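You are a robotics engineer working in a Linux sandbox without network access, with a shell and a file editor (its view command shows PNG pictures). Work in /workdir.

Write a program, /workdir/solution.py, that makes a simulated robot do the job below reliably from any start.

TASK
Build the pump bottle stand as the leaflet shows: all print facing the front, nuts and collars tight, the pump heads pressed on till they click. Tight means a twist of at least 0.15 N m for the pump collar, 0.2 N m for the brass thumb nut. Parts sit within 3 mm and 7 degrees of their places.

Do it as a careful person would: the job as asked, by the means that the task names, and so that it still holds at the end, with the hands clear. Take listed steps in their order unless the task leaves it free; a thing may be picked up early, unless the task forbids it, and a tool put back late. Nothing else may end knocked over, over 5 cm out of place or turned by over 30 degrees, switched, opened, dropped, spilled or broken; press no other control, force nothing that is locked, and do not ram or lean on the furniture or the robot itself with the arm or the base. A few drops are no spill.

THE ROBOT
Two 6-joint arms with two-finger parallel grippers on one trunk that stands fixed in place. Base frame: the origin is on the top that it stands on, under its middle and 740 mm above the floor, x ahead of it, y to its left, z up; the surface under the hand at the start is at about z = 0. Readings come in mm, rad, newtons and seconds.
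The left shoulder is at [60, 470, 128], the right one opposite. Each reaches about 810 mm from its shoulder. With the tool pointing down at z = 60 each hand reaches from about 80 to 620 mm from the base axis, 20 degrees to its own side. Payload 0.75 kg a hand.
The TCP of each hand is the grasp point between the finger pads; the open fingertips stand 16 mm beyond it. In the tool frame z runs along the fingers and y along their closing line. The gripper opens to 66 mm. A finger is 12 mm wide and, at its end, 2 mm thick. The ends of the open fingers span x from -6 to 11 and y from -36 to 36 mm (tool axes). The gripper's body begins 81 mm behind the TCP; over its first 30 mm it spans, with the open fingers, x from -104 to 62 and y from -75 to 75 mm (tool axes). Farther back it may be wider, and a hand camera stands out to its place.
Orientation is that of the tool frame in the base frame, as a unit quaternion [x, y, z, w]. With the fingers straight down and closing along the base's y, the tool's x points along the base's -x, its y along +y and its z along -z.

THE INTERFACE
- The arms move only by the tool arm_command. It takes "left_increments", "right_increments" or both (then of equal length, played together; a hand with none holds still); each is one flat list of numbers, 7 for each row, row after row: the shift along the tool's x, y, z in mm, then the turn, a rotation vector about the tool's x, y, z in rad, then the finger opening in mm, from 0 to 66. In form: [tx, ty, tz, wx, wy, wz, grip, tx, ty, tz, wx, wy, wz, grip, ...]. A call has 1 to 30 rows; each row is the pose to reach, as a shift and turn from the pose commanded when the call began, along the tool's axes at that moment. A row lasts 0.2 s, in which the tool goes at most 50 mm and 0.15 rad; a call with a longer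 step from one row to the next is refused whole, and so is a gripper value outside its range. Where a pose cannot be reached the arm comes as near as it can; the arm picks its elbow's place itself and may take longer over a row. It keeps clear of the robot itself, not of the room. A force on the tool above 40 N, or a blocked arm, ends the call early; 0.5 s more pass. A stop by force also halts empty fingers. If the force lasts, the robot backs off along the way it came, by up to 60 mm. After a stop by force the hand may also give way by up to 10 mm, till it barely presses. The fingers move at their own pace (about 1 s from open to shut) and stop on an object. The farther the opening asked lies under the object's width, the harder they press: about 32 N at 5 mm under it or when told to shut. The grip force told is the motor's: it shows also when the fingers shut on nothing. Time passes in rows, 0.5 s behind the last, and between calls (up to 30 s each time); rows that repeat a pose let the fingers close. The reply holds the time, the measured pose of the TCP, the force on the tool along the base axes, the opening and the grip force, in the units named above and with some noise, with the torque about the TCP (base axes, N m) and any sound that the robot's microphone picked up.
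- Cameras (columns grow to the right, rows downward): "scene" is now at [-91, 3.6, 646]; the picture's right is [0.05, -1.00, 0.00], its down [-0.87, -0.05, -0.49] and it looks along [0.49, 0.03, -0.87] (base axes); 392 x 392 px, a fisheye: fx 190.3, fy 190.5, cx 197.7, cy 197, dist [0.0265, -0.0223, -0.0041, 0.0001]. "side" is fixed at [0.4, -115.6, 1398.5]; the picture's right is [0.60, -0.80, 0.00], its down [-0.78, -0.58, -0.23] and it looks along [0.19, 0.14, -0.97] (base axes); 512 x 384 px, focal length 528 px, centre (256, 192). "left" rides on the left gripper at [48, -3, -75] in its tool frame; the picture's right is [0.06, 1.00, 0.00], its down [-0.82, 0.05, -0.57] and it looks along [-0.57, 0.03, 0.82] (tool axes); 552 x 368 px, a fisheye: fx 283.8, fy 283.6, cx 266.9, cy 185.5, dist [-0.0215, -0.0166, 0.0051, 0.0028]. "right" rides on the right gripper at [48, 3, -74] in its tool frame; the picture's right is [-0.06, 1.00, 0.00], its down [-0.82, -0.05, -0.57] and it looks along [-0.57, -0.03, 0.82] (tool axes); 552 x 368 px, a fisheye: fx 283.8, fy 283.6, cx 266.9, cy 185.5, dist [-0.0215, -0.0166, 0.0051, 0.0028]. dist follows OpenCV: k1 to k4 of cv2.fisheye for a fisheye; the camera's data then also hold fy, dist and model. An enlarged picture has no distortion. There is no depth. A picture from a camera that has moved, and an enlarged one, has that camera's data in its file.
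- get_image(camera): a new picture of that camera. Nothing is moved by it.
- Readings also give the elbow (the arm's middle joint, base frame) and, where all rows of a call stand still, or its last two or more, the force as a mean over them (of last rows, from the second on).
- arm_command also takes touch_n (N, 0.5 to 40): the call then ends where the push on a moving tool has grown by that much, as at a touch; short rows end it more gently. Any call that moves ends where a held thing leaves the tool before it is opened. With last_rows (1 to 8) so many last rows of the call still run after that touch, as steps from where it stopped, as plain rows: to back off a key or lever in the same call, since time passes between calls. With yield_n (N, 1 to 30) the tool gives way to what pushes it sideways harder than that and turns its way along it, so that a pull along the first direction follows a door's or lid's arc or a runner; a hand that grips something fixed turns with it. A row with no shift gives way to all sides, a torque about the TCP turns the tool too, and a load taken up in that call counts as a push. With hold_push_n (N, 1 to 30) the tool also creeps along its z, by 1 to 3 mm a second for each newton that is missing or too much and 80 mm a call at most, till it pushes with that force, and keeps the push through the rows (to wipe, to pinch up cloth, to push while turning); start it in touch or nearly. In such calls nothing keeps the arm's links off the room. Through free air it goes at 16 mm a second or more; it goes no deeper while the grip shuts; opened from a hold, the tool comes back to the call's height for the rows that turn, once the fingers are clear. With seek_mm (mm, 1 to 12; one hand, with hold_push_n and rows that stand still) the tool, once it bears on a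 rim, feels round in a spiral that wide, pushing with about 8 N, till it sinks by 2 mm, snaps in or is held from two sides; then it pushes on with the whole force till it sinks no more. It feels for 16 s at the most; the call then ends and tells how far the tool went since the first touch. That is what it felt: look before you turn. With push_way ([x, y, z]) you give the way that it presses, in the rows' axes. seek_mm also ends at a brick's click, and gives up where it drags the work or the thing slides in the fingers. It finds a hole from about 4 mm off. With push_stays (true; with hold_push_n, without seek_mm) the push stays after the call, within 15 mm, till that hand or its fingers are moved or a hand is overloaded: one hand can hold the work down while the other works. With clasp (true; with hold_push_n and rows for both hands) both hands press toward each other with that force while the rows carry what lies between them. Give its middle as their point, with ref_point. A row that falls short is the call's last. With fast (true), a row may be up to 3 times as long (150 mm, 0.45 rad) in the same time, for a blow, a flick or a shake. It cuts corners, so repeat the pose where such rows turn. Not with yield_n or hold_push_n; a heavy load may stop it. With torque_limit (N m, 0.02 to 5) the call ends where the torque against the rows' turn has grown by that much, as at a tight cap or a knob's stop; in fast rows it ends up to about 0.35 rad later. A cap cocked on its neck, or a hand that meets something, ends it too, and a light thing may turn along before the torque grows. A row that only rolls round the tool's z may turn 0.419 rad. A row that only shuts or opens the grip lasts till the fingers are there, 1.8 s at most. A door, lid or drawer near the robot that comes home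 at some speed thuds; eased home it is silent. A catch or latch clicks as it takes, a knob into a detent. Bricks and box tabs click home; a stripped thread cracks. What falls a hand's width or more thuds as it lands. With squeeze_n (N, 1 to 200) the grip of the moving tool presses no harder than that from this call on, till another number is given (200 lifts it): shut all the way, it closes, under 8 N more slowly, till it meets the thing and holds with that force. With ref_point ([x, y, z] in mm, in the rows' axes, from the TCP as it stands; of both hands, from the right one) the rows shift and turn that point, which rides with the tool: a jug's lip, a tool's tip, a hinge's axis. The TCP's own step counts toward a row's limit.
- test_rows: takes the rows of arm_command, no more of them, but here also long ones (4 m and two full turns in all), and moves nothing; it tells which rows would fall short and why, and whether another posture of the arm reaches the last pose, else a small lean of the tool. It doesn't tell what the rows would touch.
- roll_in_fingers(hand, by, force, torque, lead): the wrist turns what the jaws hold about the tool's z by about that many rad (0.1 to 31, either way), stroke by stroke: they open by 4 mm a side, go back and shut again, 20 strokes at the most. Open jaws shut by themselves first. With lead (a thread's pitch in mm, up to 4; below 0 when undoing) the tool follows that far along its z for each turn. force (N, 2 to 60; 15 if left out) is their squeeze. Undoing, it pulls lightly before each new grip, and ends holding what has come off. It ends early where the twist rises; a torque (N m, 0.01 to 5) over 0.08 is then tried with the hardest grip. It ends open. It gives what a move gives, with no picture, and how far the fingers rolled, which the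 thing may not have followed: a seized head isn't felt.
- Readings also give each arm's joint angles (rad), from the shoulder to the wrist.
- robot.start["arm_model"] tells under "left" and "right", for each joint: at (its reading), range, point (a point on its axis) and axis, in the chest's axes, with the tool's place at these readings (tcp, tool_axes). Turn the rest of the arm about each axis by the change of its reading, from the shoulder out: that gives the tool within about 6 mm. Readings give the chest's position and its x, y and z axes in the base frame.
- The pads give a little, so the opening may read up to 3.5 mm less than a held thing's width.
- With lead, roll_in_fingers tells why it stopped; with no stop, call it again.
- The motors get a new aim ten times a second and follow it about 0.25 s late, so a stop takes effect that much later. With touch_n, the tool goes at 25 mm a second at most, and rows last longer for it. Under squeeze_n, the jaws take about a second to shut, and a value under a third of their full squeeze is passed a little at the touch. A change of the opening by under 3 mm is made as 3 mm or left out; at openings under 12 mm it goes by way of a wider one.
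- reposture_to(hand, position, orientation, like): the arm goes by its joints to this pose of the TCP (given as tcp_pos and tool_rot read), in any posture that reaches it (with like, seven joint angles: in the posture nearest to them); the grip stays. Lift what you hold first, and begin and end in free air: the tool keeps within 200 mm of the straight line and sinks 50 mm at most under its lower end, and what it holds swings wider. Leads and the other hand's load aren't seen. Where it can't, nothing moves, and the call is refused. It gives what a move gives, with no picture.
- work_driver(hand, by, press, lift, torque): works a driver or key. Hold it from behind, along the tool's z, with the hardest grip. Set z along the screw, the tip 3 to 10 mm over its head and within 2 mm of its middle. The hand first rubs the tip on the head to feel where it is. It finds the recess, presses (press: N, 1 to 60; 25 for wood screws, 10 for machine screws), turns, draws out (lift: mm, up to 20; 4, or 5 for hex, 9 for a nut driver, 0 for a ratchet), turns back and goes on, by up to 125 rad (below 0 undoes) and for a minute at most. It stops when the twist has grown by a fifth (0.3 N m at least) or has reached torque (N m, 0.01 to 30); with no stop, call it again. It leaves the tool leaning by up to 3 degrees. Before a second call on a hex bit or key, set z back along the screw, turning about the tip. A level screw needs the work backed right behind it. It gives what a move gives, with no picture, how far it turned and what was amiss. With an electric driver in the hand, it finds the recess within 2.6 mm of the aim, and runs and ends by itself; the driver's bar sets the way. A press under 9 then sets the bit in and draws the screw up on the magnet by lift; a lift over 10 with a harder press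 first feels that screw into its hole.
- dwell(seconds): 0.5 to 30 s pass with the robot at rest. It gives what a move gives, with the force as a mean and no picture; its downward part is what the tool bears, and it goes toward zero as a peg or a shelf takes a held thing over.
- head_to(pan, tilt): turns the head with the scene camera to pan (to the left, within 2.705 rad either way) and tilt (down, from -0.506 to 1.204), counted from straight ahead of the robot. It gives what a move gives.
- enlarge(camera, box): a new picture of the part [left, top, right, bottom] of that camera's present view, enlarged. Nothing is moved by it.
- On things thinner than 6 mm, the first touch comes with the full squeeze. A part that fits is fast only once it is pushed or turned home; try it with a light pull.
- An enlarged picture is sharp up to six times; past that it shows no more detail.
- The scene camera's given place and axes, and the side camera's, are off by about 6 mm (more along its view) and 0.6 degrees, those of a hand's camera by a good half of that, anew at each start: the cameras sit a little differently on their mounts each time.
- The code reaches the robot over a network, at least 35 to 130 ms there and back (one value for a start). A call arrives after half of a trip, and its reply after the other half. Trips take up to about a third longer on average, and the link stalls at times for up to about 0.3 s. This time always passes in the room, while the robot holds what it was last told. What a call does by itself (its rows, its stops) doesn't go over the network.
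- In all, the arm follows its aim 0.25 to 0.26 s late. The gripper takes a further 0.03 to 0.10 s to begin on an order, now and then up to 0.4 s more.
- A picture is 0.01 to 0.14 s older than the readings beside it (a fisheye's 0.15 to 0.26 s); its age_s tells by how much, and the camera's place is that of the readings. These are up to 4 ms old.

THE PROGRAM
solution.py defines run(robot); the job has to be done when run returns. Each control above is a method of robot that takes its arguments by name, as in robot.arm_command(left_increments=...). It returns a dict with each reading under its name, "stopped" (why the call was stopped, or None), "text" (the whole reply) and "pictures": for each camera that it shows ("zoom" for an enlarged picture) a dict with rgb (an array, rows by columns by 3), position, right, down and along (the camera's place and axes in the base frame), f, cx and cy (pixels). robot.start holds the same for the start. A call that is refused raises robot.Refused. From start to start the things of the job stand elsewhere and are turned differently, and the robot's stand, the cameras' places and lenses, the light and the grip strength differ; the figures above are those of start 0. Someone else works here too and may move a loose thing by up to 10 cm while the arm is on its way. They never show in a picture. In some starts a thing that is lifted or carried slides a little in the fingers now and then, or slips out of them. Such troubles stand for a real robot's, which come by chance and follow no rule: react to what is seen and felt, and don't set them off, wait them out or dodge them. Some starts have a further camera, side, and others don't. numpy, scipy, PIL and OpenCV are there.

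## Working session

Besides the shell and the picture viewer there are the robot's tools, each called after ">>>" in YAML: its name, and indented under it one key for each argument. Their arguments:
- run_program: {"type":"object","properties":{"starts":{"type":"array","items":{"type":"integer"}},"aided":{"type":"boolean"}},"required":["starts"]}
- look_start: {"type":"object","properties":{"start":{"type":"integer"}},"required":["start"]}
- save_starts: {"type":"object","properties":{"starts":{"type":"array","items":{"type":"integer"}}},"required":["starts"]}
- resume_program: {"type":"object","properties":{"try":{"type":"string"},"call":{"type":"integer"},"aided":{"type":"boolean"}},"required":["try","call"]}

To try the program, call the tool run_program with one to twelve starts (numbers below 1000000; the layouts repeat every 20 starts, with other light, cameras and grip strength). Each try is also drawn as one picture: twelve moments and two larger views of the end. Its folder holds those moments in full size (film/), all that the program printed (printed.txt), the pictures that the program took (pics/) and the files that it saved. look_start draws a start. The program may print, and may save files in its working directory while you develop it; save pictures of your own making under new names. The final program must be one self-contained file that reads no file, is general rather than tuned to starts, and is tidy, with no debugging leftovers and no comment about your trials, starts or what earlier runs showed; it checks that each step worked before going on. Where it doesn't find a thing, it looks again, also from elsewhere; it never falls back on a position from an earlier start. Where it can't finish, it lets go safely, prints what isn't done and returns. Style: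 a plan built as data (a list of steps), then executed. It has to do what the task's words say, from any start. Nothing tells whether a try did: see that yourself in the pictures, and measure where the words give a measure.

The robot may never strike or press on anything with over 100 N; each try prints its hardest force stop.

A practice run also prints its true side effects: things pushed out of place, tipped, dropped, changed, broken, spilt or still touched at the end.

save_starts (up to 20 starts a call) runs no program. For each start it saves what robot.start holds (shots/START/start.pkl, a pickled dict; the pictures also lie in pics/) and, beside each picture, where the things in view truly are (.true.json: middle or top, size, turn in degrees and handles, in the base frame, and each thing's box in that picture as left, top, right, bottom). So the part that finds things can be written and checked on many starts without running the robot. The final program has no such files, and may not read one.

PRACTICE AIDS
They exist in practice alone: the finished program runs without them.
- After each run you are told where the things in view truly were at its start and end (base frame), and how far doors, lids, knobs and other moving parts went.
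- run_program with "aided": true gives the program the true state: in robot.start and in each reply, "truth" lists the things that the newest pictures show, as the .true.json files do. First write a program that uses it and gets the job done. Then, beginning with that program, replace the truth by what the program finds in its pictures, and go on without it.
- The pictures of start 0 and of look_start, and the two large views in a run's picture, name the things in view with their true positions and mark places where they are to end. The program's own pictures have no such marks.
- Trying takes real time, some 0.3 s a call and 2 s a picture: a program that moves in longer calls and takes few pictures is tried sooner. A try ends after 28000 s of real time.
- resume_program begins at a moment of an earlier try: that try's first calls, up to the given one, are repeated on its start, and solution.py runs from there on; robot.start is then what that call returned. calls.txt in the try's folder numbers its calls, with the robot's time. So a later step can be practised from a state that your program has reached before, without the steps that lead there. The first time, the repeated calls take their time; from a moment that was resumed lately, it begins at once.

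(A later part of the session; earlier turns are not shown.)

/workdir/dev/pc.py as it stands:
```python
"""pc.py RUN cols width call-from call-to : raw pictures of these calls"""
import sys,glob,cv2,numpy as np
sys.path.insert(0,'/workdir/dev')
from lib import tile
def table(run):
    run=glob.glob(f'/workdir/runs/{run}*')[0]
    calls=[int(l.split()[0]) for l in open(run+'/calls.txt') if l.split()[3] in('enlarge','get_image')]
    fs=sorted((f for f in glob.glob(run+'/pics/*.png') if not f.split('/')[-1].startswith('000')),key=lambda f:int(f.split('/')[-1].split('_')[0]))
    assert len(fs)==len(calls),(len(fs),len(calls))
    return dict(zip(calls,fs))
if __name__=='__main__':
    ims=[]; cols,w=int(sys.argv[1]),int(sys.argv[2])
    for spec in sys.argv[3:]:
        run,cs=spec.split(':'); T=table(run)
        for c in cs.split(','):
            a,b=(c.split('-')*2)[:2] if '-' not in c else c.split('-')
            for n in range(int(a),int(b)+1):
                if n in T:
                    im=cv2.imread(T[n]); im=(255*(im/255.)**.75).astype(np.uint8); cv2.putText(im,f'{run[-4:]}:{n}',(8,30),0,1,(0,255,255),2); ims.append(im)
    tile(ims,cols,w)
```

```bash
cd /workdir; cat src/p9*
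```

```text
# ---------------------------------------------------------------- how each part is handled

def grip(height, yaw, lean=0):
    """A tool pose in a part's frame, with the finger ends at that height (angles in degrees)."""
    return downward(0, 0, height, yaw * DEG, lean * DEG) @ flat(z=-FINGER_END)


# store: its height in the tray; seat: its y and z on the stand; entry and floor: how far over
# its seat it meets the stand, and how far down it goes by itself; top: its height; width: its
# width in the fingers; same: the turn after which it looks the same; aside: a shift of the tool
# that lets the camera see past it.
Handling = namedtuple('Handling', 'store seat entry floor top width same grips aside')

ANY_TURN, NO_TURN = 15 * DEG, 360 * DEG
HANDLING = {
    SIGN: Handling(TRAY_FLOOR, (SLOT_Y, 8), 8, 0.5, 26, 46, NO_TURN,
                   [grip(13, 90, 15), grip(15, 90, 8) @ flat(-4), grip(17, 90) @ flat(-6)], (0, 0)),
    BOTTLE: Handling(TRAY_FLOOR, (0, 8), 14, 1, 122, 24, NO_TURN,
                     [grip(104, yaw, lean) for lean in (0, 10) for yaw in (90, 115, 65)], (0, 0)),
    BAR: Handling(15, (0, 109), 20.5, 4, 5, 38, 180 * DEG,
                  [grip(-1, 180), grip(-1, 180, 12)], (0, 45)),
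    THUMB_NUT: Handling(TRAY_FLOOR, (0, 113.3), 10.5, 4.5, 22, 25, ANY_TURN,
                        [grip(7, -90)], (-28, 0)),
    PUMP_BODY: Handling(RACK_TOP, (0, 130.5), 100, 1.5, 32, 13, ANY_TURN,
                        [grip(6, -90, 10)], (0, 0)),
    PUMP_COLLAR: Handling(TRAY_FLOOR, (0, 122), 40.5, 4.5, 17, 32, ANY_TURN,
                          [grip(4, -90)], (-28, 0)),
    PUMP_HEAD: Handling(TRAY_FLOOR, (0, 150.5), 12, 6, 25, 25, NO_TURN,
                        [grip(13, yaw, lean) for yaw in (-90, -70, -110)
                         for lean in (-5, 0, 5, 10)], (-28, 0))}


# The height at which a part that has fallen over is gripped to stand it up.
WAIST = {BOTTLE: 111, THUMB_NUT: 15, PUMP_COLLAR: 12, PUMP_HEAD: 19.5}


def level(side, yaw, height=0.0, tilt=0.0):
    """A doubt about a thing that stands on something."""
    return [side, side, height, tilt, tilt, yaw]


FOUND, NUDGED, SHOVED, MOVED = level(3, 4, 0.3, 0.1), level(1, 1), level(8, 8), level(35, 12)
FOUND_ASTRAY, JUST_GRIPPED = level(3, 4, 2.5, 1), [1.2, 0.4, 1.2, 0.7, 1.5, 1.5]
SLIDES = ([0.4, 0.1, 0.4, 0.2, 0.5, 0.5], [2, 0.3, 2, 0.5, 2, 12], [2, 0.3, 2, 0.5, 12, 2],
          [5, 0.5, 6, 2, 4, 4])
TABLE_VIEWS = [((300, 0, 0), 200), ((330, 300, 0), 210), ((330, -300, 0), 210)]
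SEARCH_ORDER = (BOTTLE, BAR, SIGN, PUMP_BODY, RACK, THUMB_NUT, PUMP_HEAD, PUMP_COLLAR)
SEARCH_SPOTS = [(300, 320), (400, 250), (350, 60), (200, 120)]
OTHER_VIEWS = [(0, 0, 0), (-25, 10, 25), (15, -25, 35)]
WORK_X, WORK_Y, WORK_YAW, TURNING_X = 245.0, 4.0, 160 * DEG, 285.0
PLATE_CORNERS = grid((-130, 130), (-48, 48), [0])
LIGHT_GRIP, FULL_GRIP, TWIST = 15, 200, 0.3
BESIDE = 5.0  # A part that is down at its seat's height is either in it or farther off than this.
ATTEMPTS = 6


class Builder:
    """Carries out the steps of the plan."""

    def __init__(self, robot, plan):
        self.robot, self.plan, self.belief = robot, plan, Belief()
        self.troubles = Trouble, robot.Refused, np.linalg.LinAlgError
        self.arms = {name: Arm(name, self.belief, robot) for name in MOUNTS}
        self.parts = {step.name: Thing(step.name, step.kind, self.belief, step.colour)
                      for step in plan}
        self.stand = self.parts['stand']
        self.rack = Thing('rack', RACK, self.belief, 'grey')
        self.things = [*self.parts.values(), self.rack]
        self.eyes = Eyes(robot, self.belief, self.things)

    def of_kind(self, kind):
        return [part for part in self.parts.values() if part.kind is kind]

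    def carry_out(self, step):
        """Try a step till it has worked; tells whether it has."""
        for attempt in range(ATTEMPTS):
            try:
                if attempt:
                    self.recover(step)
                step.action(self, step)
                return True
            except self.troubles as trouble:
                print(f'{step.name}: {trouble}')
        return False

    def finish(self):
        """Put down what is still held and take both hands away."""
        for arm in self.arms.values():
            for action in (self.withdraw, self.put_back, self.park):
                try:
                    action(arm)
                except self.troubles as trouble:
                    print(f'{arm.name} hand: {trouble}')

    # ------------------------------------------------------------ getting about

    def ceiling(self):
        """A height that clears everything on the table."""
        tops = [thing.points[:, 2].max() for thing in self.parts.values()
                if thing.known and not isinstance(thing.parent, Arm)]
        return max([STUD_TOP + 15] + tops) + 18

    def cruise(self, arm, T, **options):
        """Go up, across over everything, and down to T."""
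        height = self.ceiling()
        if arm.lowest(arm.tool)[2] < height - 8:
            arm.travel(arm.raised(arm.tool, height), pace=15)
        above = arm.raised(T, height)
        if not arm.aim_known:
            arm.restore_aim(arm.q - arm.lag(arm.q))
        arm.travel(above, T, **options)

    def park(self, arm):
        if norm((arm.tool - arm.parking)[:3, 3]) > 40:
            self.cruise(arm, arm.parking)

    def take(self, hand):
        """Give the room over the table to one arm."""
        self.park(self.arms['right' if hand == 'left' else 'left'])
        return self.arms[hand]

    def clearance(self, T, points, but, floor=0.0):
        """How far these points of the tool at T stay from the floor and the other things."""
        points = apply(T, np.vstack(points))
        gaps = [points[:, 2].min() - floor]
        for thing in self.things:
            if thing is not but and thing.known:
                local = apply(inv(thing.T), points)
                gaps += [(local @ planes[:, :3].T + planes[:, 3]).max(1).min()
                         for planes in thing.kind.shape.solids]
        return min(gaps)

    # ------------------------------------------------------------ finding

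    def survey(self):
        """Clear the view and look for everything that is neither held nor on the stand."""
        for arm in self.arms.values():
            self.park(arm)
        views = [self.eyes.overview(*where) for where in TABLE_VIEWS]
        untouched = not any(arm.calibrated for arm in self.arms.values())
        loose = [thing for kind in SEARCH_ORDER for thing in self.things
                 if thing.kind is kind and thing.parent in (None, self.rack)]
        for thing in loose:
            thing.lose()
        if not self.stand.known:
            self.spot(views, self.stand, FOUND)
        for thing in loose:
            self.spot(views, thing, FOUND if untouched else FOUND_ASTRAY)
        for pump in self.of_kind(PUMP_BODY):
            if pump in loose and pump.known and self.rack.known and pump.T[2, 3] > RACK_TOP - 10:
                pump.put(inv(self.rack.T) @ pump.T, FOUND, self.rack)

    def spot(self, views, part, doubt):
        """Search the views for a part, and note where it has its print; tells whether found."""
        store = flat(z=HANDLING[part.kind].store if part.kind in HANDLING else 0)
        view = self.eyes.find(views, part, [store], doubt)
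        if view is None and doubt is FOUND_ASTRAY:
            view = self.eyes.find(views, part, part.kind.falls, doubt)
        if view and part.kind.lettering is not None:
            part.printed = np.zeros(round(2 * math.pi / part.kind.period))
            self.eyes.read_print(view, part)
        return view is not None

    def locate(self, part):
        """Find a part whose place is not known: from the head, else with the hands' cameras."""
        if not part.known:
            self.survey()
        if part.known:
            return
        doubt = FOUND if part is self.stand else FOUND_ASTRAY
        for hand, (x, y) in itertools.product(self.arms, SEARCH_SPOTS):
            arm = self.take(hand)
            place = np.array([x, y * arm.side, 0])
            T = downward(*place[:2], 210, math.atan2(*(place - arm.shoulder)[1::-1]))
            if arm.held is None:
                self.cruise(arm, arm.within_reach(T @ flat(15)), grip=66, rest=2)
                if self.spot([self.eyes.shoot(arm, place + 130 * circle(8))], part, doubt):
                    return
        raise Trouble(f'the {part.name} is not found')

    def calibrate(self, arm):
        """Look at the stand from several sides, which shows the arm's errors."""
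        before = self.belief.state
        middle, views, gauged = self.stand.T[:3, 3], [], False
        heading = math.atan2(*(middle - arm.shoulder)[1::-1])
        for swing, z, lean in ((35, 200, 0), (-35, 200, 0), (-105, 190, 0), (-15, 180, 20),
                               (85, 180, 10)):
            T = downward(*middle[:2], z, heading + arm.side * swing * DEG, lean * DEG)
            T = arm.within_reach(flat(*(30 * unit(arm.shoulder - middle))[:2]) @ T @ flat(40))
            self.cruise(arm, T, grip=66, rest=2)
            gauged = gauged or self.eyes.gauge_fingers(arm)
            views.append(self.eyes.shoot(arm, self.stand.points, 15))
        self.park(arm)
        if not (self.eyes.reconcile(views, self.stand) >= 4
                and self.eyes.measure(self.eyes.overview(*TABLE_VIEWS[0]), self.stand)):
            self.belief.state = before
            raise Trouble('the stand is not where it was seen')
        arm.calibrated = True

    # ------------------------------------------------------------ after trouble

    def recover(self, step):
        """Get the hands clear and find out where the stand and the step's part are now."""
        part = self.parts[step.name]
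        for arm in self.arms.values():
            self.withdraw(arm)
            self.park(arm)
        if self.stand.known:
            view = self.eyes.overview(self.stand.T[:3, 3], 250)
            if not self.eyes.measure(view, self.stand, NUDGED, SHOVED, MOVED):
                self.stand.lose()
        self.locate(self.stand)
        if part is self.stand:
            return
        arm = self.arms[step.hand]
        if arm.held and not self.eyes.look(arm, part, *SLIDES, margin=20):
            self.put_back(arm)
        if part.parent is self.stand:
            self.look_over(arm, step)
        elif arm.held is None:
            part.lose()
            part.astray = True

    def withdraw(self, arm):
        """Stop pressing and open an empty hand; a part that has fallen out counts as lost."""
        arm.relax()
        part = arm.held
        if part and arm.opening < HANDLING[part.kind].width - 6:
            step = next(step for step in self.plan if step.name == part.name)
            if self.offside(step) < 15:
                part.put(self.seat(step), level(1, 3, 3, 2), self.stand)
            else:
                part.lose()
            arm.held = None
        if arm.held is None and arm.grip == 0:
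            arm.set_grip(arm.opening + 12, squeeze_n=FULL_GRIP)

    def put_back(self, arm):
        """Set a held part down where it was taken from."""
        part = arm.held
        if part:
            T = part.home @ inv(part.local)
            self.cruise(arm, arm.within_reach(flat(z=HANDLING[part.kind].entry + 10) @ T))
            self.set_down(arm, arm.within_reach(T), 12)

    def set_down(self, arm, T, wider):
        """Lower the held part till it bears on what is under it, and let go."""
        part = arm.held
        arm.travel(flat(z=6) @ T, pace=6)
        arm.settle(flat(z=6) @ T, side=2, height=2, angle=2 * DEG)
        arm.lower(flat(z=-4) @ T)
        arm.relax()
        arm.set_grip(arm.opening + wider)
        arm.held = None
        part.put(T @ part.local, SHOVED)

    def look_over(self, arm, step):
        """Measure anew a part that is believed to be at its seat; it may turn out to be lost."""
        part, how = self.parts[step.name], HANDLING[step.kind]
        guess = flat(z=max(self.gap(step), 0) / 2) @ self.seat(step)
        part.put(guess, level(0.7, 2, 3, 1.5), self.stand)
        for x, y, rise in OTHER_VIEWS:
            T = self.stand.T @ self.seat(step) @ how.grips[0] @ flat(15 + x, how.aside[1] + y)
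            self.cruise(arm, arm.raised(T, part.points[:, 2].max() + 25 + rise), grip=66, rest=2)
            if self.see_on_stand(arm, step):
                return
        part.lose()

    # ------------------------------------------------------------ the stand

    def set_up(self, step):
        """Walk the stand, post by post, to where both arms reach all of it."""
        if not self.stand.known:
            self.eyes.turn_head(0.0, 1.0)
            for arm in self.arms.values():
                arm.restore_aim(arm.joints_for(arm.parking))
        bar = self.parts['locking bar']
        for thing in (self.stand, bar, self.rack):
            self.locate(thing)
        for hand, arm in self.arms.items():
            if not arm.calibrated:
                self.calibrate(self.take(hand))
        left, right = bar.T[1, 3] - 140, self.rack.T[1, 3] + 125
        goal = flat(WORK_X, np.clip(WORK_Y, right + 100, left - 90), 0, WORK_YAW)
        posts = np.array([-POST_X * X, POST_X * X])
        for _ in range(16):
            T, aim = self.stand.T, goal
            swing = wrap(WORK_YAW - yaw_of(T))
            if abs(swing) > 25 * DEG:
                stride = (35 + 25 * abs(T[0, 0])) * DEG
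                yaw = yaw_of(T) + np.clip(swing, -stride, stride)
                across = min(1, 1.5 * abs(math.sin(yaw)))
                aim = flat(TURNING_X, across * (left + right) / 2, 0, yaw)
            drags = []
            for post, place in zip(posts, apply(aim, posts)):
                swept = np.array([apply(P, PLATE_CORNERS)[:, 1] for P in self.towed(post, place)])
                into_trays = max(0, swept.max() - left, right - swept.min())
                way = norm(place - apply(T, post))
                if way > 10:
                    drags.append((way - 5 * into_trays, post, place))
            if not drags:
                return
            self.drag_post(*max(drags, key=lambda drag: drag[0])[1:])
        raise Trouble('the stand does not get to its place')

    def towed(self, post, place):
        """The poses that the stand goes through when one post is pulled to a place."""
        tail, poses = apply(self.stand.T, -1.1 * post), []
        for point in np.linspace(apply(self.stand.T, post), place, 20):
            ahead = unit(point - tail)
            tail = point - 2.1 * POST_X * ahead
            yaw = math.atan2(*(ahead * np.sign(post[0]))[1::-1])
            poses.append(flat(*point[:2], 0, yaw) @ flat(*-post))
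        return poses

    def drag_post(self, post, place):
        """Pull one post to a place, along the jaws' line; the stand swings about its other end."""
        stand, start = self.stand, apply(self.stand.T, post)
< truncated lines 321-472 >
... 1]))

    def swing_to(self, arm, T, **options):
        """Go to a pose with another lean, changing that high over everything."""
        height = self.ceiling() + 35
        arm.travel(arm.raised(arm.tool, height), pace=15)
        arm.travel(arm.raised(T, height), **options)
        arm.travel(T, pace=12, rest=2)

    def slant_fits(self, arm, T, part):
        """Whether the arm gets down to a slanted pose with ease, and its hand has room there."""
        poses = [T, T @ flat(z=-45), flat(z=80) @ T]
        if not (all(map(arm.can_reach, poses)) and arm.wrist_is_easy(T)):
            return False
        body = GRIPPER_FACE, GRIPPER_SIDES
        return min(self.clearance(P, body, part) for P in poses) > 16 and not arm.meets_robot(T)

    def choose_slant(self, arm, part):
        """The grip with which a part gets most nearly upright, and the lean to set it down with."""
        choices, floor = [], part.kind.shape.lowest(part.T)
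        spins = [side + angle for side in (90, -90) for angle in range(-45, 46, 15)]
        for spin, slant, depth in grid(spins, range(-180, 180, 5), (6, 4, 2)):
            hold = downward(0, 0, WAIST[part.kind], spin * DEG, slant * DEG)
            hold = hold @ flat(-3.4, 0, depth - FINGER_END)
            T, lean = part.T @ hold, np.clip(slant, -32, 54)
            if T[2, 2] < -0.55:
                cost = max(0, abs(slant - lean) - 5) + 8 * (1 + T[2, 2] + abs(T[2, 1])) - 4 * depth
                choices.append((cost + 0.01 * abs(lean), hold, lean * DEG))
        fingers = [finger_points(HANDLING[part.kind].width + 12)]
        for _, hold, lean in sorted(choices, key=lambda choice: choice[0]):
            T = part.T @ hold
            if (self.clearance(T, fingers, part, floor) > 1.5 and self.slant_fits(arm, T, part)):
                return hold, lean
        raise Trouble(f'the fallen {part.name} is out of reach')

    def choose_place(self, arm, part, hold, lean):
        """A pose with that lean over a bare spot of the table, as high as the part's waist."""
        view = self.eyes.overview((330, 480 * arm.side, 0), 180)
        spots = grid(range(240, 440, 30), arm.side * np.arange(390, 620, 30), [0])
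        around = spots[:, None] + np.vstack([r * circle(12) for r in (15, 30, 45)])
        bare = view.shows('table', apply(inv(self.eyes.camera(view)), around)).mean(1) > 0.95
        for spot in sorted(spots[bare], key=lambda spot: abs(norm(spot - arm.shoulder) - 340)):
            heading = math.atan2(*(spot - arm.shoulder)[1::-1]) + (lean < 0) * math.pi
            for swing in (70, -70, 90, -90, 50, -50):
                T = downward(*spot[:2], WAIST[part.kind], heading + swing * DEG, lean)
                if self.slant_fits(arm, T @ flat(-3.4, 0, -10), part):
                    return T
        raise Trouble(f'there is no room to stand the {part.name} up')

    # ------------------------------------------------------------ putting in

    def guides(self, step):
        """The things on the stand that the part goes onto."""
        below = {PUMP_BODY: BOTTLE, PUMP_COLLAR: PUMP_BODY, PUMP_HEAD: PUMP_BODY}.get(step.kind)
        return [self.parts[other.name] for other in self.plan
                if other.kind is below and other.x == step.x]

    def goal(self, step):
        """Where the part's seat is in the room, centred on the thing under it."""
        T = self.stand.T @ self.seat(step)
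        for guide in self.guides(step):
            T[:2, 3] = apply(guide.T, [0, 0, HANDLING[guide.kind].top])[:2]
        return T

    def see_seat(self, arm, step, more=(), doubts=(SHOVED,)):
        """Measure the stand and what the step's part has to fit; gives the view if it matched."""
        seat = self.stand.T @ self.seat(step)
        reach = [130, 45, 0] if step.kind is BAR else 45
        view = self.eyes.shoot(arm, [*apply(seat, reach * circle(8)), *more])
        if not self.eyes.measure(view, self.stand, level(0.5, 0.2), *doubts):
            return None
        for part in self.guides(step):
            self.eyes.measure(view, part, level(0.3, 0.3, 0.1, 0.2))
        return view

    def over_seat(self, step, height):
        """The tool's pose with the held part that high over its seat."""
        return flat(z=height) @ self.goal(step) @ inv(self.parts[step.name].local)

    def gap(self, step):
        return self.parts[step.name].T[2, 3] - self.goal(step)[2, 3]

    def offside(self, step):
        return norm((self.parts[step.name].T - self.goal(step))[:2, 3])

    def line_up(self, arm, step):
        """Bring the held part just over the mouth of its seat."""
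        how = HANDLING[step.kind]
        if step.kind is BAR:
            self.stand.loosen(level(0, 0.8))
        for x, y, rise in OTHER_VIEWS:
            above = self.over_seat(step, how.entry + 20 + rise)
            aside = arm.within_reach(above @ flat(*how.aside) @ flat(x, y))
            if norm((above - arm.tool)[:2, 3]) > 90:
                self.cruise(arm, aside, rest=2)
            else:
                arm.travel(arm.raised(arm.tool, arm.lowest(above)[2]), aside, pace=8, rest=2)
            self.check_held(arm)
            if self.see_seat(arm, step):
                break
        else:
            raise Trouble('the stand is not where it was seen')
        arm.travel(arm.within_reach(self.over_seat(step, how.entry + 12)),
                   arm.within_reach(self.over_seat(step, how.entry + 6)), pace=8, rest=2)
        self.check_held(arm)
        self.see_seat(arm, step, doubts=())
        arm.settle(self.over_seat(step, how.entry + 4), arm.held.local[:3, 3], 0.8, 2)

    def sink(self, arm, step):
        """Lower the held part in short stages, wriggling at the mouth and wherever it catches."""
        lip, floor = HANDLING[step.kind].entry, HANDLING[step.kind].floor
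        swing = 3 * DEG if step.kind is BAR else 0.0
        while True:
            aim = max(lip - 7, floor - 3)
            if not arm.wriggle(self.over_seat(step, aim), arm.held.local[:3, 3], 4.5, swing):
                raise Trouble(f'the {arm.name} arm was stopped on its way down')
            if step.kind is BAR:
                self.check_level(arm)
            if self.gap(step) > max(lip - 3.5, floor + 2):
                return False
            while floor + 2 < self.gap(step) < aim + 3.5:
                aim = max(self.gap(step) - 8, floor - 2)
                arm.lower(self.over_seat(step, aim))
            lip = self.gap(step)
            if lip <= floor + 2:
                return self.offside(step) < BESIDE
            arm.travel(self.over_seat(step, lip + 3), pace=4, free=False)
            lip += 1

    def check_level(self, arm):
        """Pressed on one side, a flat part starts to roll over; it then needs a new grip."""
        part = arm.held
        self.eyes.look(arm, part, *SLIDES)
        if abs(part.local[1, 2]) > 4 * DEG:
            self.put_back(arm)
            raise Trouble(f'the {part.name} has rolled in the fingers')

    def bring(self, step):
        """Fetch a part and put it in as far as it goes by itself."""
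        part = self.parts[step.name]
        self.locate(part)
        arm = self.take(step.hand)
        if arm.held is None:
            if part.kind.falls and (part.astray or tilt_of(part.T) > 0.3):
                self.set_upright(arm, part)
            self.pick(arm, part, step)
        arm.heard_click = False
        for _ in range(4):
            self.line_up(arm, step)
            if self.sink(arm, step):
                return
        raise Trouble(f'the {part.name} does not go in')

    def let_go(self, arm, step):
        """Open the fingers; the part now counts as on the stand, though not yet as seated."""
        part, gap = arm.held, self.gap(step)
        arm.relax()
        arm.set_grip(arm.opening + 12)
        arm.held = None
        part.put(flat(z=max(gap, 0)) @ self.seat(step), level(0.7, 2, 2, 1.5), self.stand)

    def see_on_stand(self, arm, step):
        """Measure how a part lies against its seat; tells whether it was seen."""
        part = self.parts[step.name]
        view = self.see_seat(arm, step, part.points)
        return view and self.eyes.measure(view, part, level(0.3, 1, 1, 0.5), level(2, 6, 5, 4))

    def sits(self, step, gap):
        """Whether the part, as last seen, is square on its seat and at most that far over it."""
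        part = self.parts[step.name]
        if part.parent is not self.stand:
            return False
        off = inv(self.goal(step)) @ part.T
        return (self.offside(step) < BESIDE and self.gap(step) < gap and tilt_of(off) < 6.5 * DEG
                and abs(yaw_of(off)) < 6 * DEG)

    def back_off(self, arm, step):
        """Lift the open fingers off a part on the stand and look at it."""
        part = self.parts[step.name]
        arm.travel(arm.raised(arm.tool, part.points[:, 2].max() + 8), pace=8, rest=2)
        if not self.see_on_stand(arm, step):
            raise Trouble(f'the {part.name} is not seen on the stand')

    def confirm(self, step, gap):
        part = self.parts[step.name]
        if not self.sits(step, gap):
            raise Trouble(f'the {step.name} does not sit right')
        if part.kind in (BOTTLE, BAR):
            part.put(self.seat(step), level(0.5, 0.5), self.stand)
        part.seated = True

    def place(self, step):
        """Set a part into its seat; it drops the last bit by itself."""
        arm, gap = self.arms[step.hand], HANDLING[step.kind].floor + 2.3
        if not self.sits(step, gap):
            self.bring(step)
            self.let_go(arm, step)
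            self.back_off(arm, step)
        self.confirm(step, gap)

    def press_on(self, step):
        """Set a head on its stem and push till it clicks: in the grip, else from above."""
        arm = self.arms[step.hand]
        if not self.sits(step, HANDLING[step.kind].floor + 1):
            self.bring(step)
            arm.press()
            self.let_go(arm, step)
            self.back_off(arm, step)
        if not arm.heard_click and self.sits(step, HANDLING[step.kind].floor + 1):
            top = apply(self.parts[step.name].T, HANDLING[step.kind].top * Z)
            T = flat(*top, yaw_of(self.stand.T)) @ grip(0, -90) @ flat(-3.4)
            arm.travel(arm.within_reach(flat(z=8) @ T), pace=8, rest=2, grip=0)
            arm.settle(flat(z=6) @ T, FINGER_END * Z, side=1, height=2, angle=1.5 * DEG)
            arm.lower(flat(z=-1) @ T)
            arm.press()
            arm.travel(arm.within_reach(flat(z=10) @ T), pace=8, grip=40)
            self.back_off(arm, step)
        self.confirm(step, 4.5 if arm.heard_click else 2.8)

    # ------------------------------------------------------------ threads

    def screw_on(self, step):
        """Start the thread under a light push, run the part down in strokes and tighten it."""
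        arm = self.arms[step.hand]
        if not self.sits(step, HANDLING[step.kind].floor + 2):
            self.bring(step)
            arm.roll_to(arm.ROLL, 0.2, push=2, torque_limit=0.15)
            self.let_go(arm, step)
        for _ in range(12):
            self.regrip(arm, step, -arm.ROLL, LIGHT_GRIP)
            if not arm.roll_to(arm.ROLL, 0.2, push=2, torque_limit=0.1) and self.tighten(arm, step):
                break
        else:
            raise Trouble(f'the {step.name} does not get tight')
        self.loosen_grip(arm, step)
        self.back_off(arm, step)
        self.confirm(step, 3.5)

    def loosen_grip(self, arm, step):
        arm.relax()
        arm.set_grip(HANDLING[step.kind].width + 12, squeeze_n=FULL_GRIP)

    def regrip(self, arm, step, angle, squeeze, inset=0.0):
        """Take hold of a part on its thread anew, with the wrist at that angle.

        The inset puts the part nearer to the middle of the pads, which lies off the wrist's axis.
        """
        part, how = self.parts[step.name], HANDLING[step.kind]
        self.loosen_grip(arm, step)
        if not arm.aim_known:
            arm.travel(arm.raised(arm.tool, part.points[:, 2].max() + 12), pace=10)
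            arm.restore_aim(arm.q - arm.lag(arm.q))
        arm.roll_to(angle, rest=3)
        view = self.eyes.shoot(arm, part.points, 25)
        self.eyes.measure(view, self.stand, level(0.7, 0.3), level(4, 2))
        if not self.eyes.measure(view, part, level(0.2, 0, 1.5, 0.3), level(1, 0, 4, 3)):
            raise Trouble(f'the {part.name} is not seen on its thread')
        if self.offside(step) > BESIDE:
            raise Trouble(f'the {part.name} is beside its thread')
        height = self.goal(step)[2, 3] + np.clip(self.gap(step), 0, how.floor) + how.grips[0][2, 3]
        T = downward(*part.T[:2, 3], height, yaw_of(arm.tool) + math.pi) @ flat(-inset)
        if arm.tool[2, 3] > height + 12:
            arm.travel(arm.raised(T, part.points[:, 2].max() + 5), T, pace=8)
        arm.settle(T, 8 * Z, side=0.9, height=2, angle=1.2 * DEG)
        arm.set_grip(0, squeeze_n=squeeze)
        if not -4.5 < arm.opening - how.width < 2:
            raise Trouble(f'the grip on the {part.name} failed')

    def tighten(self, arm, step):
        """Turn on in small steps with the full grip; tells whether the twist got high enough."""
        self.regrip(arm, step, -0.8, FULL_GRIP, inset=3)
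        twists = []
        while len(twists) < 18 and max(twists, default=0) < TWIST:
            arm.play([arm.aim + 0.04 * np.eye(6)[5]] * 2)
            twists.append(arm.twist)
            if len(twists) == 9 and max(twists) < 0.4 * TWIST:
                break
        return max(twists) > 0.9 * TWIST


# ---------------------------------------------------------------- the plan

Step = namedtuple('Step', 'action name kind colour hand x')
PRODUCTS = [('shampoo', 'green', -PITCH), ('conditioner', 'purple', 0.0),
            ('body wash', 'orange', PITCH)]

PLAN = [
    Step(Builder.set_up, 'stand', STAND, 'black', None, 0.0),
    *[Step(Builder.place, f'{name} sign', SIGN, colour, 'left', x) for name, colour, x in PRODUCTS],
    *[Step(Builder.place, f'{name} bottle', BOTTLE, colour, 'left', x)
      for name, colour, x in PRODUCTS],
    Step(Builder.place, 'locking bar', BAR, 'black', 'left', 0.0),
    *[Step(Builder.screw_on, f'{name} thumb nut', THUMB_NUT, 'brass', 'right', x)
      for name, x in (('left', -POST_X), ('right', POST_X))],
    *[Step(Builder.place, f'{name} pump body', PUMP_BODY, 'white', 'right', x)
      for name, _, x in PRODUCTS],
    *[Step(Builder.screw_on, f'{name} pump collar', PUMP_COLLAR, 'steel', 'right', x)
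      for name, _, x in PRODUCTS],
    *[Step(Builder.press_on, f'{name} pump head', PUMP_HEAD, 'black', 'right', x)
      for name, _, x in PRODUCTS]]


def run(robot):
    builder, left_over = Builder(robot, PLAN), list(PLAN)
    while left_over and builder.carry_out(left_over[0]):
        left_over.pop(0)
    builder.finish()
    print('Not done: ' + ', '.join(step.name for step in left_over) if left_over else 'Done.')
```

```bash
cd /workdir; sed -n 321,385p src/p9*; sed -n 70,130p runs/061_start1062/calls.txt | cut -c1-260; python3 dev/pc.py 3 500 061_start1062:73,75,82,93,104,119
```

```text
        arm = self.take(min(self.arms.values(), key=lambda arm: max(
            norm(point - arm.shoulder) for point in (start, place))).name)
        facing = np.cross(place - start, Z)
        facing *= np.sign(facing @ (X + unit(start - arm.shoulder)))
        hold = grip(46, math.atan2(facing[1], facing[0]) / DEG) @ flat(-3)

        def over(point, height=0.0):
            return arm.within_reach(flat(*point[:2], height) @ hold)

        self.cruise(arm, over(start, 105), grip=44, rest=2)
        self.see_stand(arm)
        start = apply(stand.T, post)
        arm.travel(over(start, 60), over(start), pace=12)
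        arm.settle(over(start), side=1.5, height=5, angle=3 * DEG)
        arm.set_grip(0)
        if arm.opening < 5:
            raise Trouble('the grip on a post failed')
        going = arm.follow(arm.route([over(place, 8)], 10), rest=1, free=False)
        for _ in range(3):
            if going and norm((over(place) - arm.tool)[:2, 3]) > 4:
                going = arm.play([arm.aim + 0.8 * (arm.joints_to_reach(over(place)) - arm.q)] * 2)
        end = place + (arm.tool - over(place))[:3, 3] * [1, 1, 0]
        arm.travel(over(end), free=False)
        arm.set_grip(44)
        stand.put(self.towed(post, end)[-1], level(8, 4))
        arm.travel(over(end, 115), pace=15, rest=2)
        self.see_stand(arm)

    def see_stand(self, arm):
        if not self.eyes.look(arm, self.stand, NUDGED, SHOVED):
            raise Trouble('the stand is not where it was seen')

    # ------------------------------------------------------------ picking up

    def seat(self, step):
        """Where a part belongs, in the stand's frame."""
        return flat(step.x, *HANDLING[step.kind].seat)

    def choose_grip(self, arm, part, step):
        """A turn of the part's frame and a grip that suit both its place and its seat."""
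        how, choices = HANDLING[part.kind], []
        seat = self.stand.T @ self.seat(step)
        hand = finger_points(how.width + 12), GRIPPER_FACE
        front = 0 if part.printed is None else part.printed.argmax() * part.kind.period
        lifts = 0, min(30, how.entry + 6)
        for rank, hold in enumerate(how.grips):
            for angle in front + np.arange(0, 2 * math.pi - 0.01, how.same):
                T = part.T @ flat(yaw=angle) @ hold
                if all(arm.can_reach(flat(z=z) @ P) for P in (T, seat @ hold) for z in lifts):
                    room = min(self.clearance(flat(z=z) @ T, hand, part) for z in (0, 20))
                    roll = abs(arm.joints_for(T)[5])
                    choices.append((rank + 0.3 * roll + max(0, 5 - room), angle, rank))
        for _, angle, rank in sorted(choices):
            if not arm.meets_robot(part.T @ flat(yaw=angle) @ how.grips[rank]):
                return flat(yaw=angle), how.grips[rank]
        raise Trouble(f'the {part.name} is out of reach')

    def pick(self, arm, part, step):
        how = HANDLING[part.kind]
        for _ in range(5):
            spin, hold = self.choose_grip(arm, part, step)
            clear = how.top - apply(hold, FINGER_END * Z)[2]
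            T = arm.within_reach(flat(z=clear + 40) @ part.T @ spin @ hold @ flat(18))
            self.cruise(arm, T, grip=min(66, how.width + 20), rest=2)
            view = self.eyes.look(arm, part, NUDGED, SHOVED, margin=15)
70 188.1 s arm_command
71 190.3 s arm_command
72 192.8 s arm_command
73 192.9 s get_image
74 197.1 s arm_command
75 197.2 s enlarge
76 200.2 s arm_command
77 201.7 s arm_command
78 202.8 s arm_command
79 203.8 s arm_command
80 205.2 s arm_command
81 207.8 s arm_command
82 207.9 s enlarge
83 209.0 s reposture_to
84 211.2 s arm_command
85 211.3 s enlarge
86 214.1 s arm_command
87 214.9 s arm_command
88 216.4 s arm_command
89 217.5 s arm_command
90 218.7 s arm_command
91 220.9 s arm_command
92 223.7 s arm_command
93 223.7 s enlarge
94 224.9 s reposture_to
95 228.0 s arm_command
96 228.1 s get_image
97 230.9 s arm_command
98 231.8 s arm_command
99 233.4 s arm_command
100 234.6 s arm_command
101 235.6 s arm_command
102 237.8 s arm_command
103 240.6 s arm_command
104 240.7 s get_image
105 242.0 s reposture_to
106 247.9 s arm_command
107 254.1 s arm_command
108 254.2 s get_image
109 257.3 s arm_command
110 258.1 s arm_command
111 258.8 s arm_command
112 259.7 s arm_command
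113 261.3 s arm_command
114 263.2 s arm_command
115 264.2 s arm_command
116 265.2 s arm_command
117 266.5 s arm_command
118 269.1 s arm_command
119 269.2 s get_image
120 275.5 s arm_command
121 282.0 s arm_command
122 282.1 s enlarge
123 285.2 s arm_command
124 286.8 s arm_command
125 288.6 s arm_command
126 289.5 s arm_command
127 290.5 s arm_command
128 291.4 s arm_command
129 292.3 s arm_command
130 293.3 s arm_command
```

View /workdir/pics/t.png

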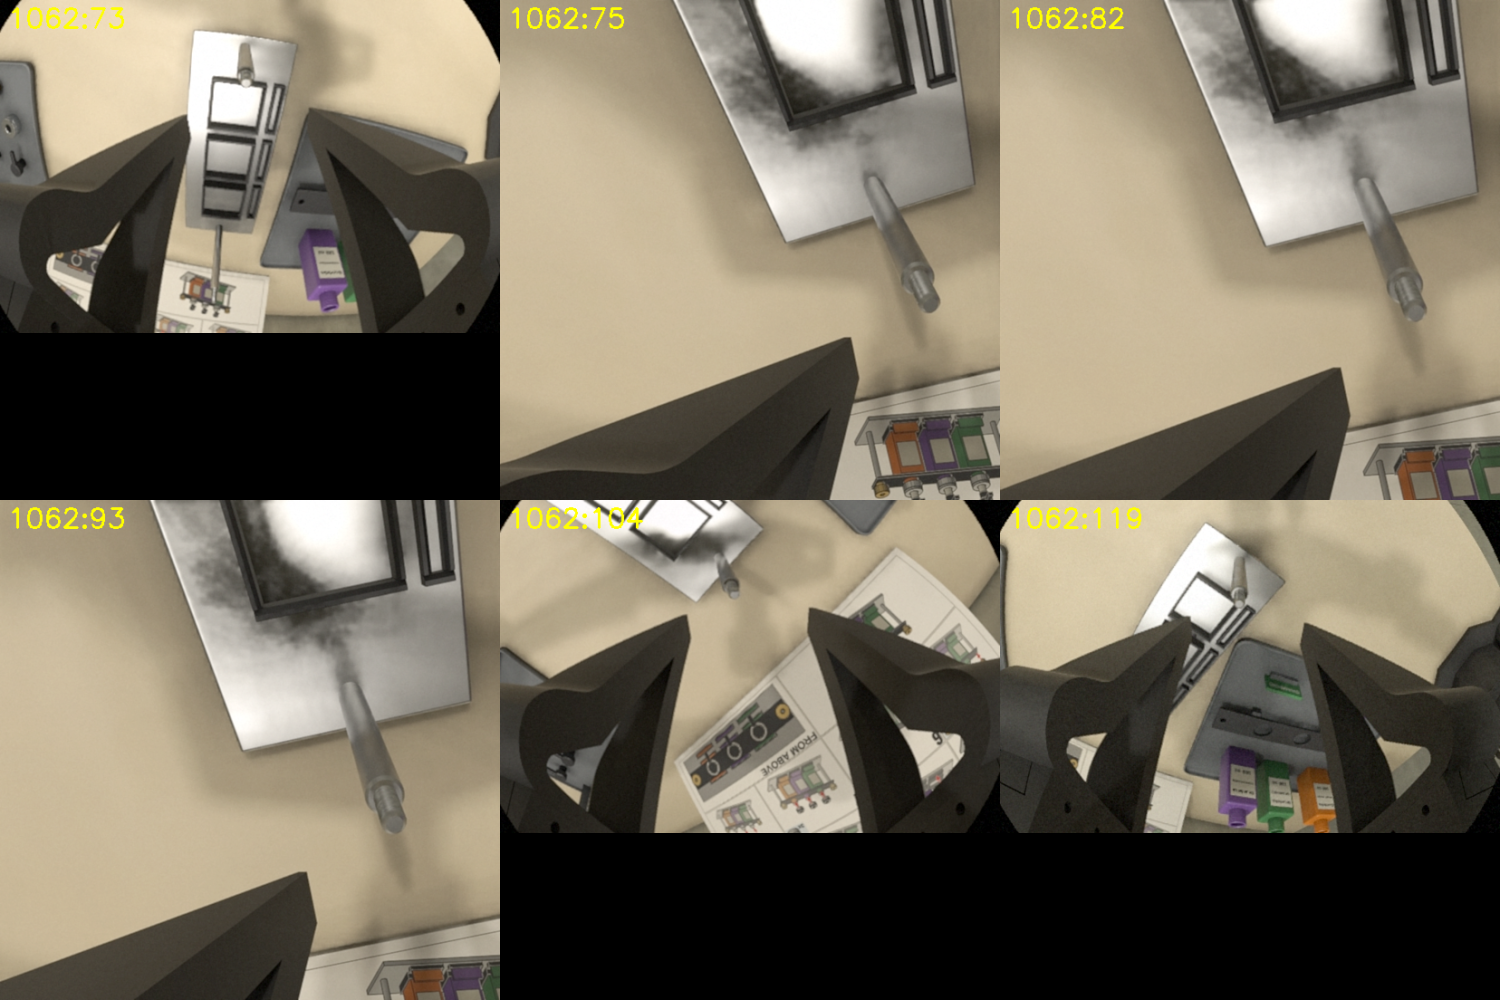

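```bash
cd /workdir; cat src/p7*
```

```text
class Arm(Linkage):
    """Moves one arm. Its joints stick, so the aim has to run ahead of where they are to go."""

    STIFFNESS = 1000 * np.array([70.0, 220.0, 200.0, 40.0, 37.0, 10.0])
    LIMITS = np.array([[-3.0, -1.75, 0.12, -3.0, 0.15, -3.0], [3.0, 1.18, 3.05, 3.0, 2.15, 3.0]])
    ROW_MM, ROW_RAD, ROW_ROLL, ROLL = 45.0, 0.135, 0.41, 2.75

    def __init__(self, name, belief, robot):
        super().__init__(name, belief)
        self.robot, self.parking = robot, downward(250, 600 * self.side, 280)
        self.held, self.calibrated, self.heard_click = None, False, False
        self.luck = np.random.default_rng(0)
        self.grip = 66.0
        self.way = np.zeros(6)
        self.sag = np.array([0, 0.022, 0.006, 0, 0, 0])
        self.friction = np.array([0.002, 0.019, 0.006, 0.003, 0.005, 0.003])
        self.note(robot.start)
        self.aim, self.aim_known = self.q, False

    def note(self, reply):
        """Take this arm's readings from a reply."""
        rotation = Rotation.from_quat(reply[self.name + '_tool_rot']).as_matrix()
        self.q = self.joints_for(pose(rotation, reply[self.name + '_tcp_pos']))
        self.opening = reply[self.name + '_grip_width']
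        self.force = np.array(reply[self.name + '_wrist_force'])
        self.heard_click |= any(sound in reply['text'] for sound in ('snap', 'click'))
        self.reply = reply

    @property
    def tool(self):
        return self.true_pose(self.q)

    def can_reach(self, T, margin=12.0):
        span = norm(apply(T, -HAND * Z) - self.shoulder)
        if not 110 < span < norm(UPPER_ARM) + FOREARM - margin:
            return False
        q = self.joints_to_reach(T)
        return bool(np.all((q > self.LIMITS[0] + 0.05) & (q < self.LIMITS[1] - 0.05)))

    def wrist_is_easy(self, T):
        """Whether the wrist at T is well bent, and the forearm not rolled far."""
        q = self.joints_for(T)
        return q[4] > 0.5 and abs(q[3]) < 1.7

    def meets_robot(self, T):
        """Whether the robot's own body is in the way at T, or a little nearer to the shoulder."""
        T = flat(*2 * unit((self.shoulder - T[:3, 3])[:2])) @ T
        q = self.joints_to_reach(T)
        row = np.r_[untwist(inv(self.pose_for(self.aim)) @ self.pose_for(q)), 60]
        text = self.robot.test_rows(**{self.name + '_increments': row.tolist()})['text']
        return 'no clear posture' in text

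    def play(self, aims, grip=None, **options):
        """Send joint aims as rows, with more rows between where a step would be too long."""
        self.grip = self.grip if grip is None else float(np.clip(grip, 0, 66))
        rows, last = [], self.aim
        for aim in np.clip(aims, *self.LIMITS):
            step = untwist(inv(self.pose_for(last)) @ self.pose_for(aim))
            swing = norm(step[3:]) / (self.ROW_RAD if (aim - last)[:5].any() else self.ROW_ROLL)
            count = int(max(norm(step[:3]) / self.ROW_MM, swing)) + 1
            rows += list(np.linspace(last, aim, count + 1)[1:])
            last = aim
        for first in range(0, len(rows), 30):
            chunk, back = rows[first:first + 30], inv(self.pose_for(self.aim))
            numbers = [np.r_[untwist(back @ self.pose_for(q)), self.grip] for q in chunk]
            reply = self.robot.arm_command(
                **{self.name + '_increments': np.ravel(numbers).tolist()}, **options)
            self.note(reply)
            self.aim = chunk[-1]
            if reply['stopped'] or 'out of reach' in reply['text']:
                self.forget_aim()
                return False
        return True

    def forget_aim(self):
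        """After a stop or a move that the robot made by itself, guess where it is aiming."""
        self.aim = self.q - self.lag(self.q)
        self.aim_known, self.way = False, np.zeros(6)

    def restore_aim(self, q):
        """Go to joint angles in free air by an absolute command, so the aim is known again."""
        T = self.pose_for(q)
        like = np.insert(q * [-self.side, 1, 1, -self.side, 1, -self.side], 2, 0)
        try:
            self.note(self.robot.reposture_to(
                hand=self.name, position=T[:3, 3].tolist(), like=like.tolist(),
                orientation=Rotation.from_matrix(T[:3, :3]).as_quat().tolist()))
        except self.robot.Refused:
            return
        self.aim, self.aim_known, self.way = q, True, np.zeros(6)
        if self.reply['stopped']:
            self.forget_aim()

    def load(self, q):
        """The factors by which each joint's sag and friction grow with the arm's reach."""
        reach = norm((self.pose_for(q)[:3, 3] - self.shoulder)[:2])
        return np.array([1, 0.1 + 0.9 * reach / 480, 1, 1, 1, 1])

    def lag(self, q, way=0.0):
        """How far the joints rest from their aims, by weight and after sliding that way."""
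        return (self.sag - way * self.friction) * self.load(q)

    def strain(self):
        """How far the tool is held off the place that it would take in free air."""
        free = self.pose_for(self.aim + self.lag(self.q, self.way))
        return norm((free - self.pose_for(self.q))[:3, 3])

    def lead(self, path, down=False):
        """The aims for a path of joint readings, each joint led by its friction.

        With down, the shoulder and the elbow are led downward whichever way they go.
        """
        aims, passed = [], self.q
        for q in path:
            moved = np.abs(q - passed) > 0.003
            self.way = np.where(moved, np.sign(q - passed), self.way)
            self.way[1:3] = 1 if down else self.way[1:3]
            passed = np.where(moved, q, passed)
            aims.append(q - self.lag(q, self.way))
        return aims

    def follow(self, path, rest=0, free=True, **options):
        """Run through joint readings; in free air, learn from it how the joints lag."""
        start, aims = self.q, self.lead(path)
        arrived = self.play(aims + aims[-1:] * rest, **options)
        if arrived and free and self.aim_known:
            slid = np.abs(path[-1] - start) > 0.03
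            change = 0.06 * slid * np.clip(self.q - path[-1], -0.01, 0.01)
            self.sag, self.friction = self.sag + change, self.friction - change * self.way
        return arrived

    def route(self, poses, pace):
        """Joint readings, row by row, through the poses; the pace is in mm a row.

        The tool goes straight, but by its joints where it has to turn far.
        """
        path, last = [], self.q
        for T in poses:
            q, before = self.joints_to_reach(T), self.true_pose(last)
            step, swing = untwist(inv(before) @ T), np.abs(q - last).max()
            count = math.ceil(max(norm(step[:3]) / pace, swing / 0.11, 0.1))
            for share in np.linspace(0, 1, count + 1)[1:]:
                path.append(self.joints_to_reach(before @ twist(share * step)) if swing < 0.7
                            else last + share * (q - last))
            last = q
        return path

    def travel(self, *poses, pace=25.0, rest=1, **options):
        """Move through free air."""
        if not self.follow(self.route(poses, pace), rest, **options):
            raise Trouble(f'the {self.name} arm was stopped on its way')

    def lower(self, T, pace=2.5):
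        """Go down to T, or lean on what is in the way."""
        aims = self.lead(self.route([T], pace), down=True)
        if not self.play(aims + aims[-1:]):
            raise Trouble(f'the {self.name} arm was stopped on its way down')

    def relax(self):
        """Aim at where the tool is, so that it presses on nothing."""
        self.way = np.zeros(6)
        self.play([self.q - self.lag(self.q)] * 2)

    def push(self, force):
        """The change of aim with which the tool, held up where it is, presses down that hard."""
        heights = [self.pose_for(self.q + step)[2, 3] for step in 1e-4 * np.eye(6)]
        return force * (self.pose_for(self.q)[2, 3] - heights) / 1e-4 / self.STIFFNESS

    def press(self):
        """Push down harder and harder; tells whether a click has been heard."""
        start = self.aim
        for force in range(4, 35, 3):
            if self.heard_click or not self.play([start + self.push(force)] * 3):
                break
        self.relax()
        return self.heard_click

    def roll_to(self, angle, pace=0.4, push=0.0, rest=0, **options):
        """Turn the wrist, at a pace in rad a row and with a downward push in N."""
        count, aim = math.ceil(abs(angle - self.aim[5]) / pace + 0.01), self.aim + self.push(push)
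        aims = list(np.linspace(aim, [*aim[:5], angle], count + 1)[1:])
        return self.play(aims + aims[-1:] * rest, **options)

    @property
    def twist(self):
        """The torque with which the wrist turns clockwise, seen from behind (N m)."""
        return -self.pose_for(self.q)[:3, 2] @ self.reply[self.name + '_wrist_torque']

    def lowest(self, T):
        """The lowest point of the fingers and what they hold, with the tool at T."""
        points = np.array([FINGER_END * Z])
        if self.held:
            points = np.vstack([points, apply(self.held.local, self.held.kind.shape.edges[:, :3])])
        points = apply(T, points)
        return points[points[:, 2].argmin()]

    def within_reach(self, T, margin=12.0):
        """The pose T, leant about its lowest point if it can't be reached otherwise."""
        pivot = self.lowest(T)
        axis = unit(np.cross(pivot - self.shoulder, Z))
        for lean in np.arange(0, 41, 2) * DEG:
            leant = flat(*pivot) @ turn(lean * axis) @ flat(*-pivot) @ T
            if self.can_reach(leant, margin):
                return leant
        raise Trouble(f'the {self.name} arm can not reach there')

    def raised(self, T, height):
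        """The pose over T at which nothing of the hand or its load is under that height."""
        return self.within_reach(flat(z=max(0, height - self.lowest(T)[2])) @ T, 30)

    def sidesteps(self, point, joints):
        """Steps of these joints that shift a point in the tool's frame by 1 mm along x, y and z."""
        here, slopes = self.pose_for(self.q) @ flat(*point), np.zeros((6, 6))
        for joint in joints:
            moved = self.pose_for(self.q + 1e-4 * np.eye(6)[joint]) @ flat(*point)
            slopes[:3, joint] = (moved - here)[:3, 3] / 1e-4
            slopes[3:, joint] = untwist(moved @ inv(here))[3:] / 1e-4 * 30
        return np.linalg.pinv(slopes)[:, :3].T

    def wriggle(self, T, point, radius, swing=0.0, turns=4):
        """Sink to T while a point in the tool's frame circles outward and back, to find a hole.

        Meanwhile the wrist turns to and fro by up to swing.
        """
        share = np.linspace(0, 1, 29)[1:]
        path = self.q + np.outer(np.minimum(1, 0.4 + share), self.joints_to_reach(T) - self.q)
        angle = 2 * math.pi * (turns * share + self.luck.random())
        size = radius * np.interp(share, [0, 0.8, 1], [0.3, 1, 0])
        sideways = self.sidesteps(point, (0, 3, 4, 5))[:2]
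        circles = np.c_[size * np.cos(angle), size * np.sin(angle)] @ sideways
        circles[:, 5] += swing * size / radius * np.sin(0.62 * angle)
        aims = self.lead(path, down=True)
        return self.play([*aims + circles, aims[-1]])

    def settle(self, T, point=(0, 0, 0), side=0.6, height=1.5, angle=0.7 * DEG, tries=12):
        """Nudge the tool till a point in its frame is where it would be with the tool at T."""
        first = self.aim
        for attempt in range(tries):
            miss = apply(T, point) - apply(self.tool, point)
            twisted = norm(untwist(inv(T) @ self.tool)[3:])
            ease = 1 + 0.6 * attempt / tries
            level = abs(miss[2]) < height * ease
            if level and norm(miss[:2]) < side * ease and twisted < angle * ease:
                return True
            if self.strain() > 16 or self.force[2] > 22:
                self.play([first])
                return False
            step = self.joints_to_reach(flat(z=-miss[2]) @ T if level else T) - self.q
            kick = np.zeros(6)
            if not level and step[1] * self.way[1] <= 0:
                before, self.way[1] = self.lag(self.q, self.way), np.sign(step[1])
                kick = 0.8 * (before - self.lag(self.q, self.way))
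            if not self.play([self.aim + 0.7 * step + kick]):
                raise Trouble(f'the {self.name} arm was stopped while lining up')
        return False

    def set_grip(self, opening, **options):
        self.play([self.aim] * 2, grip=opening, **options)
```

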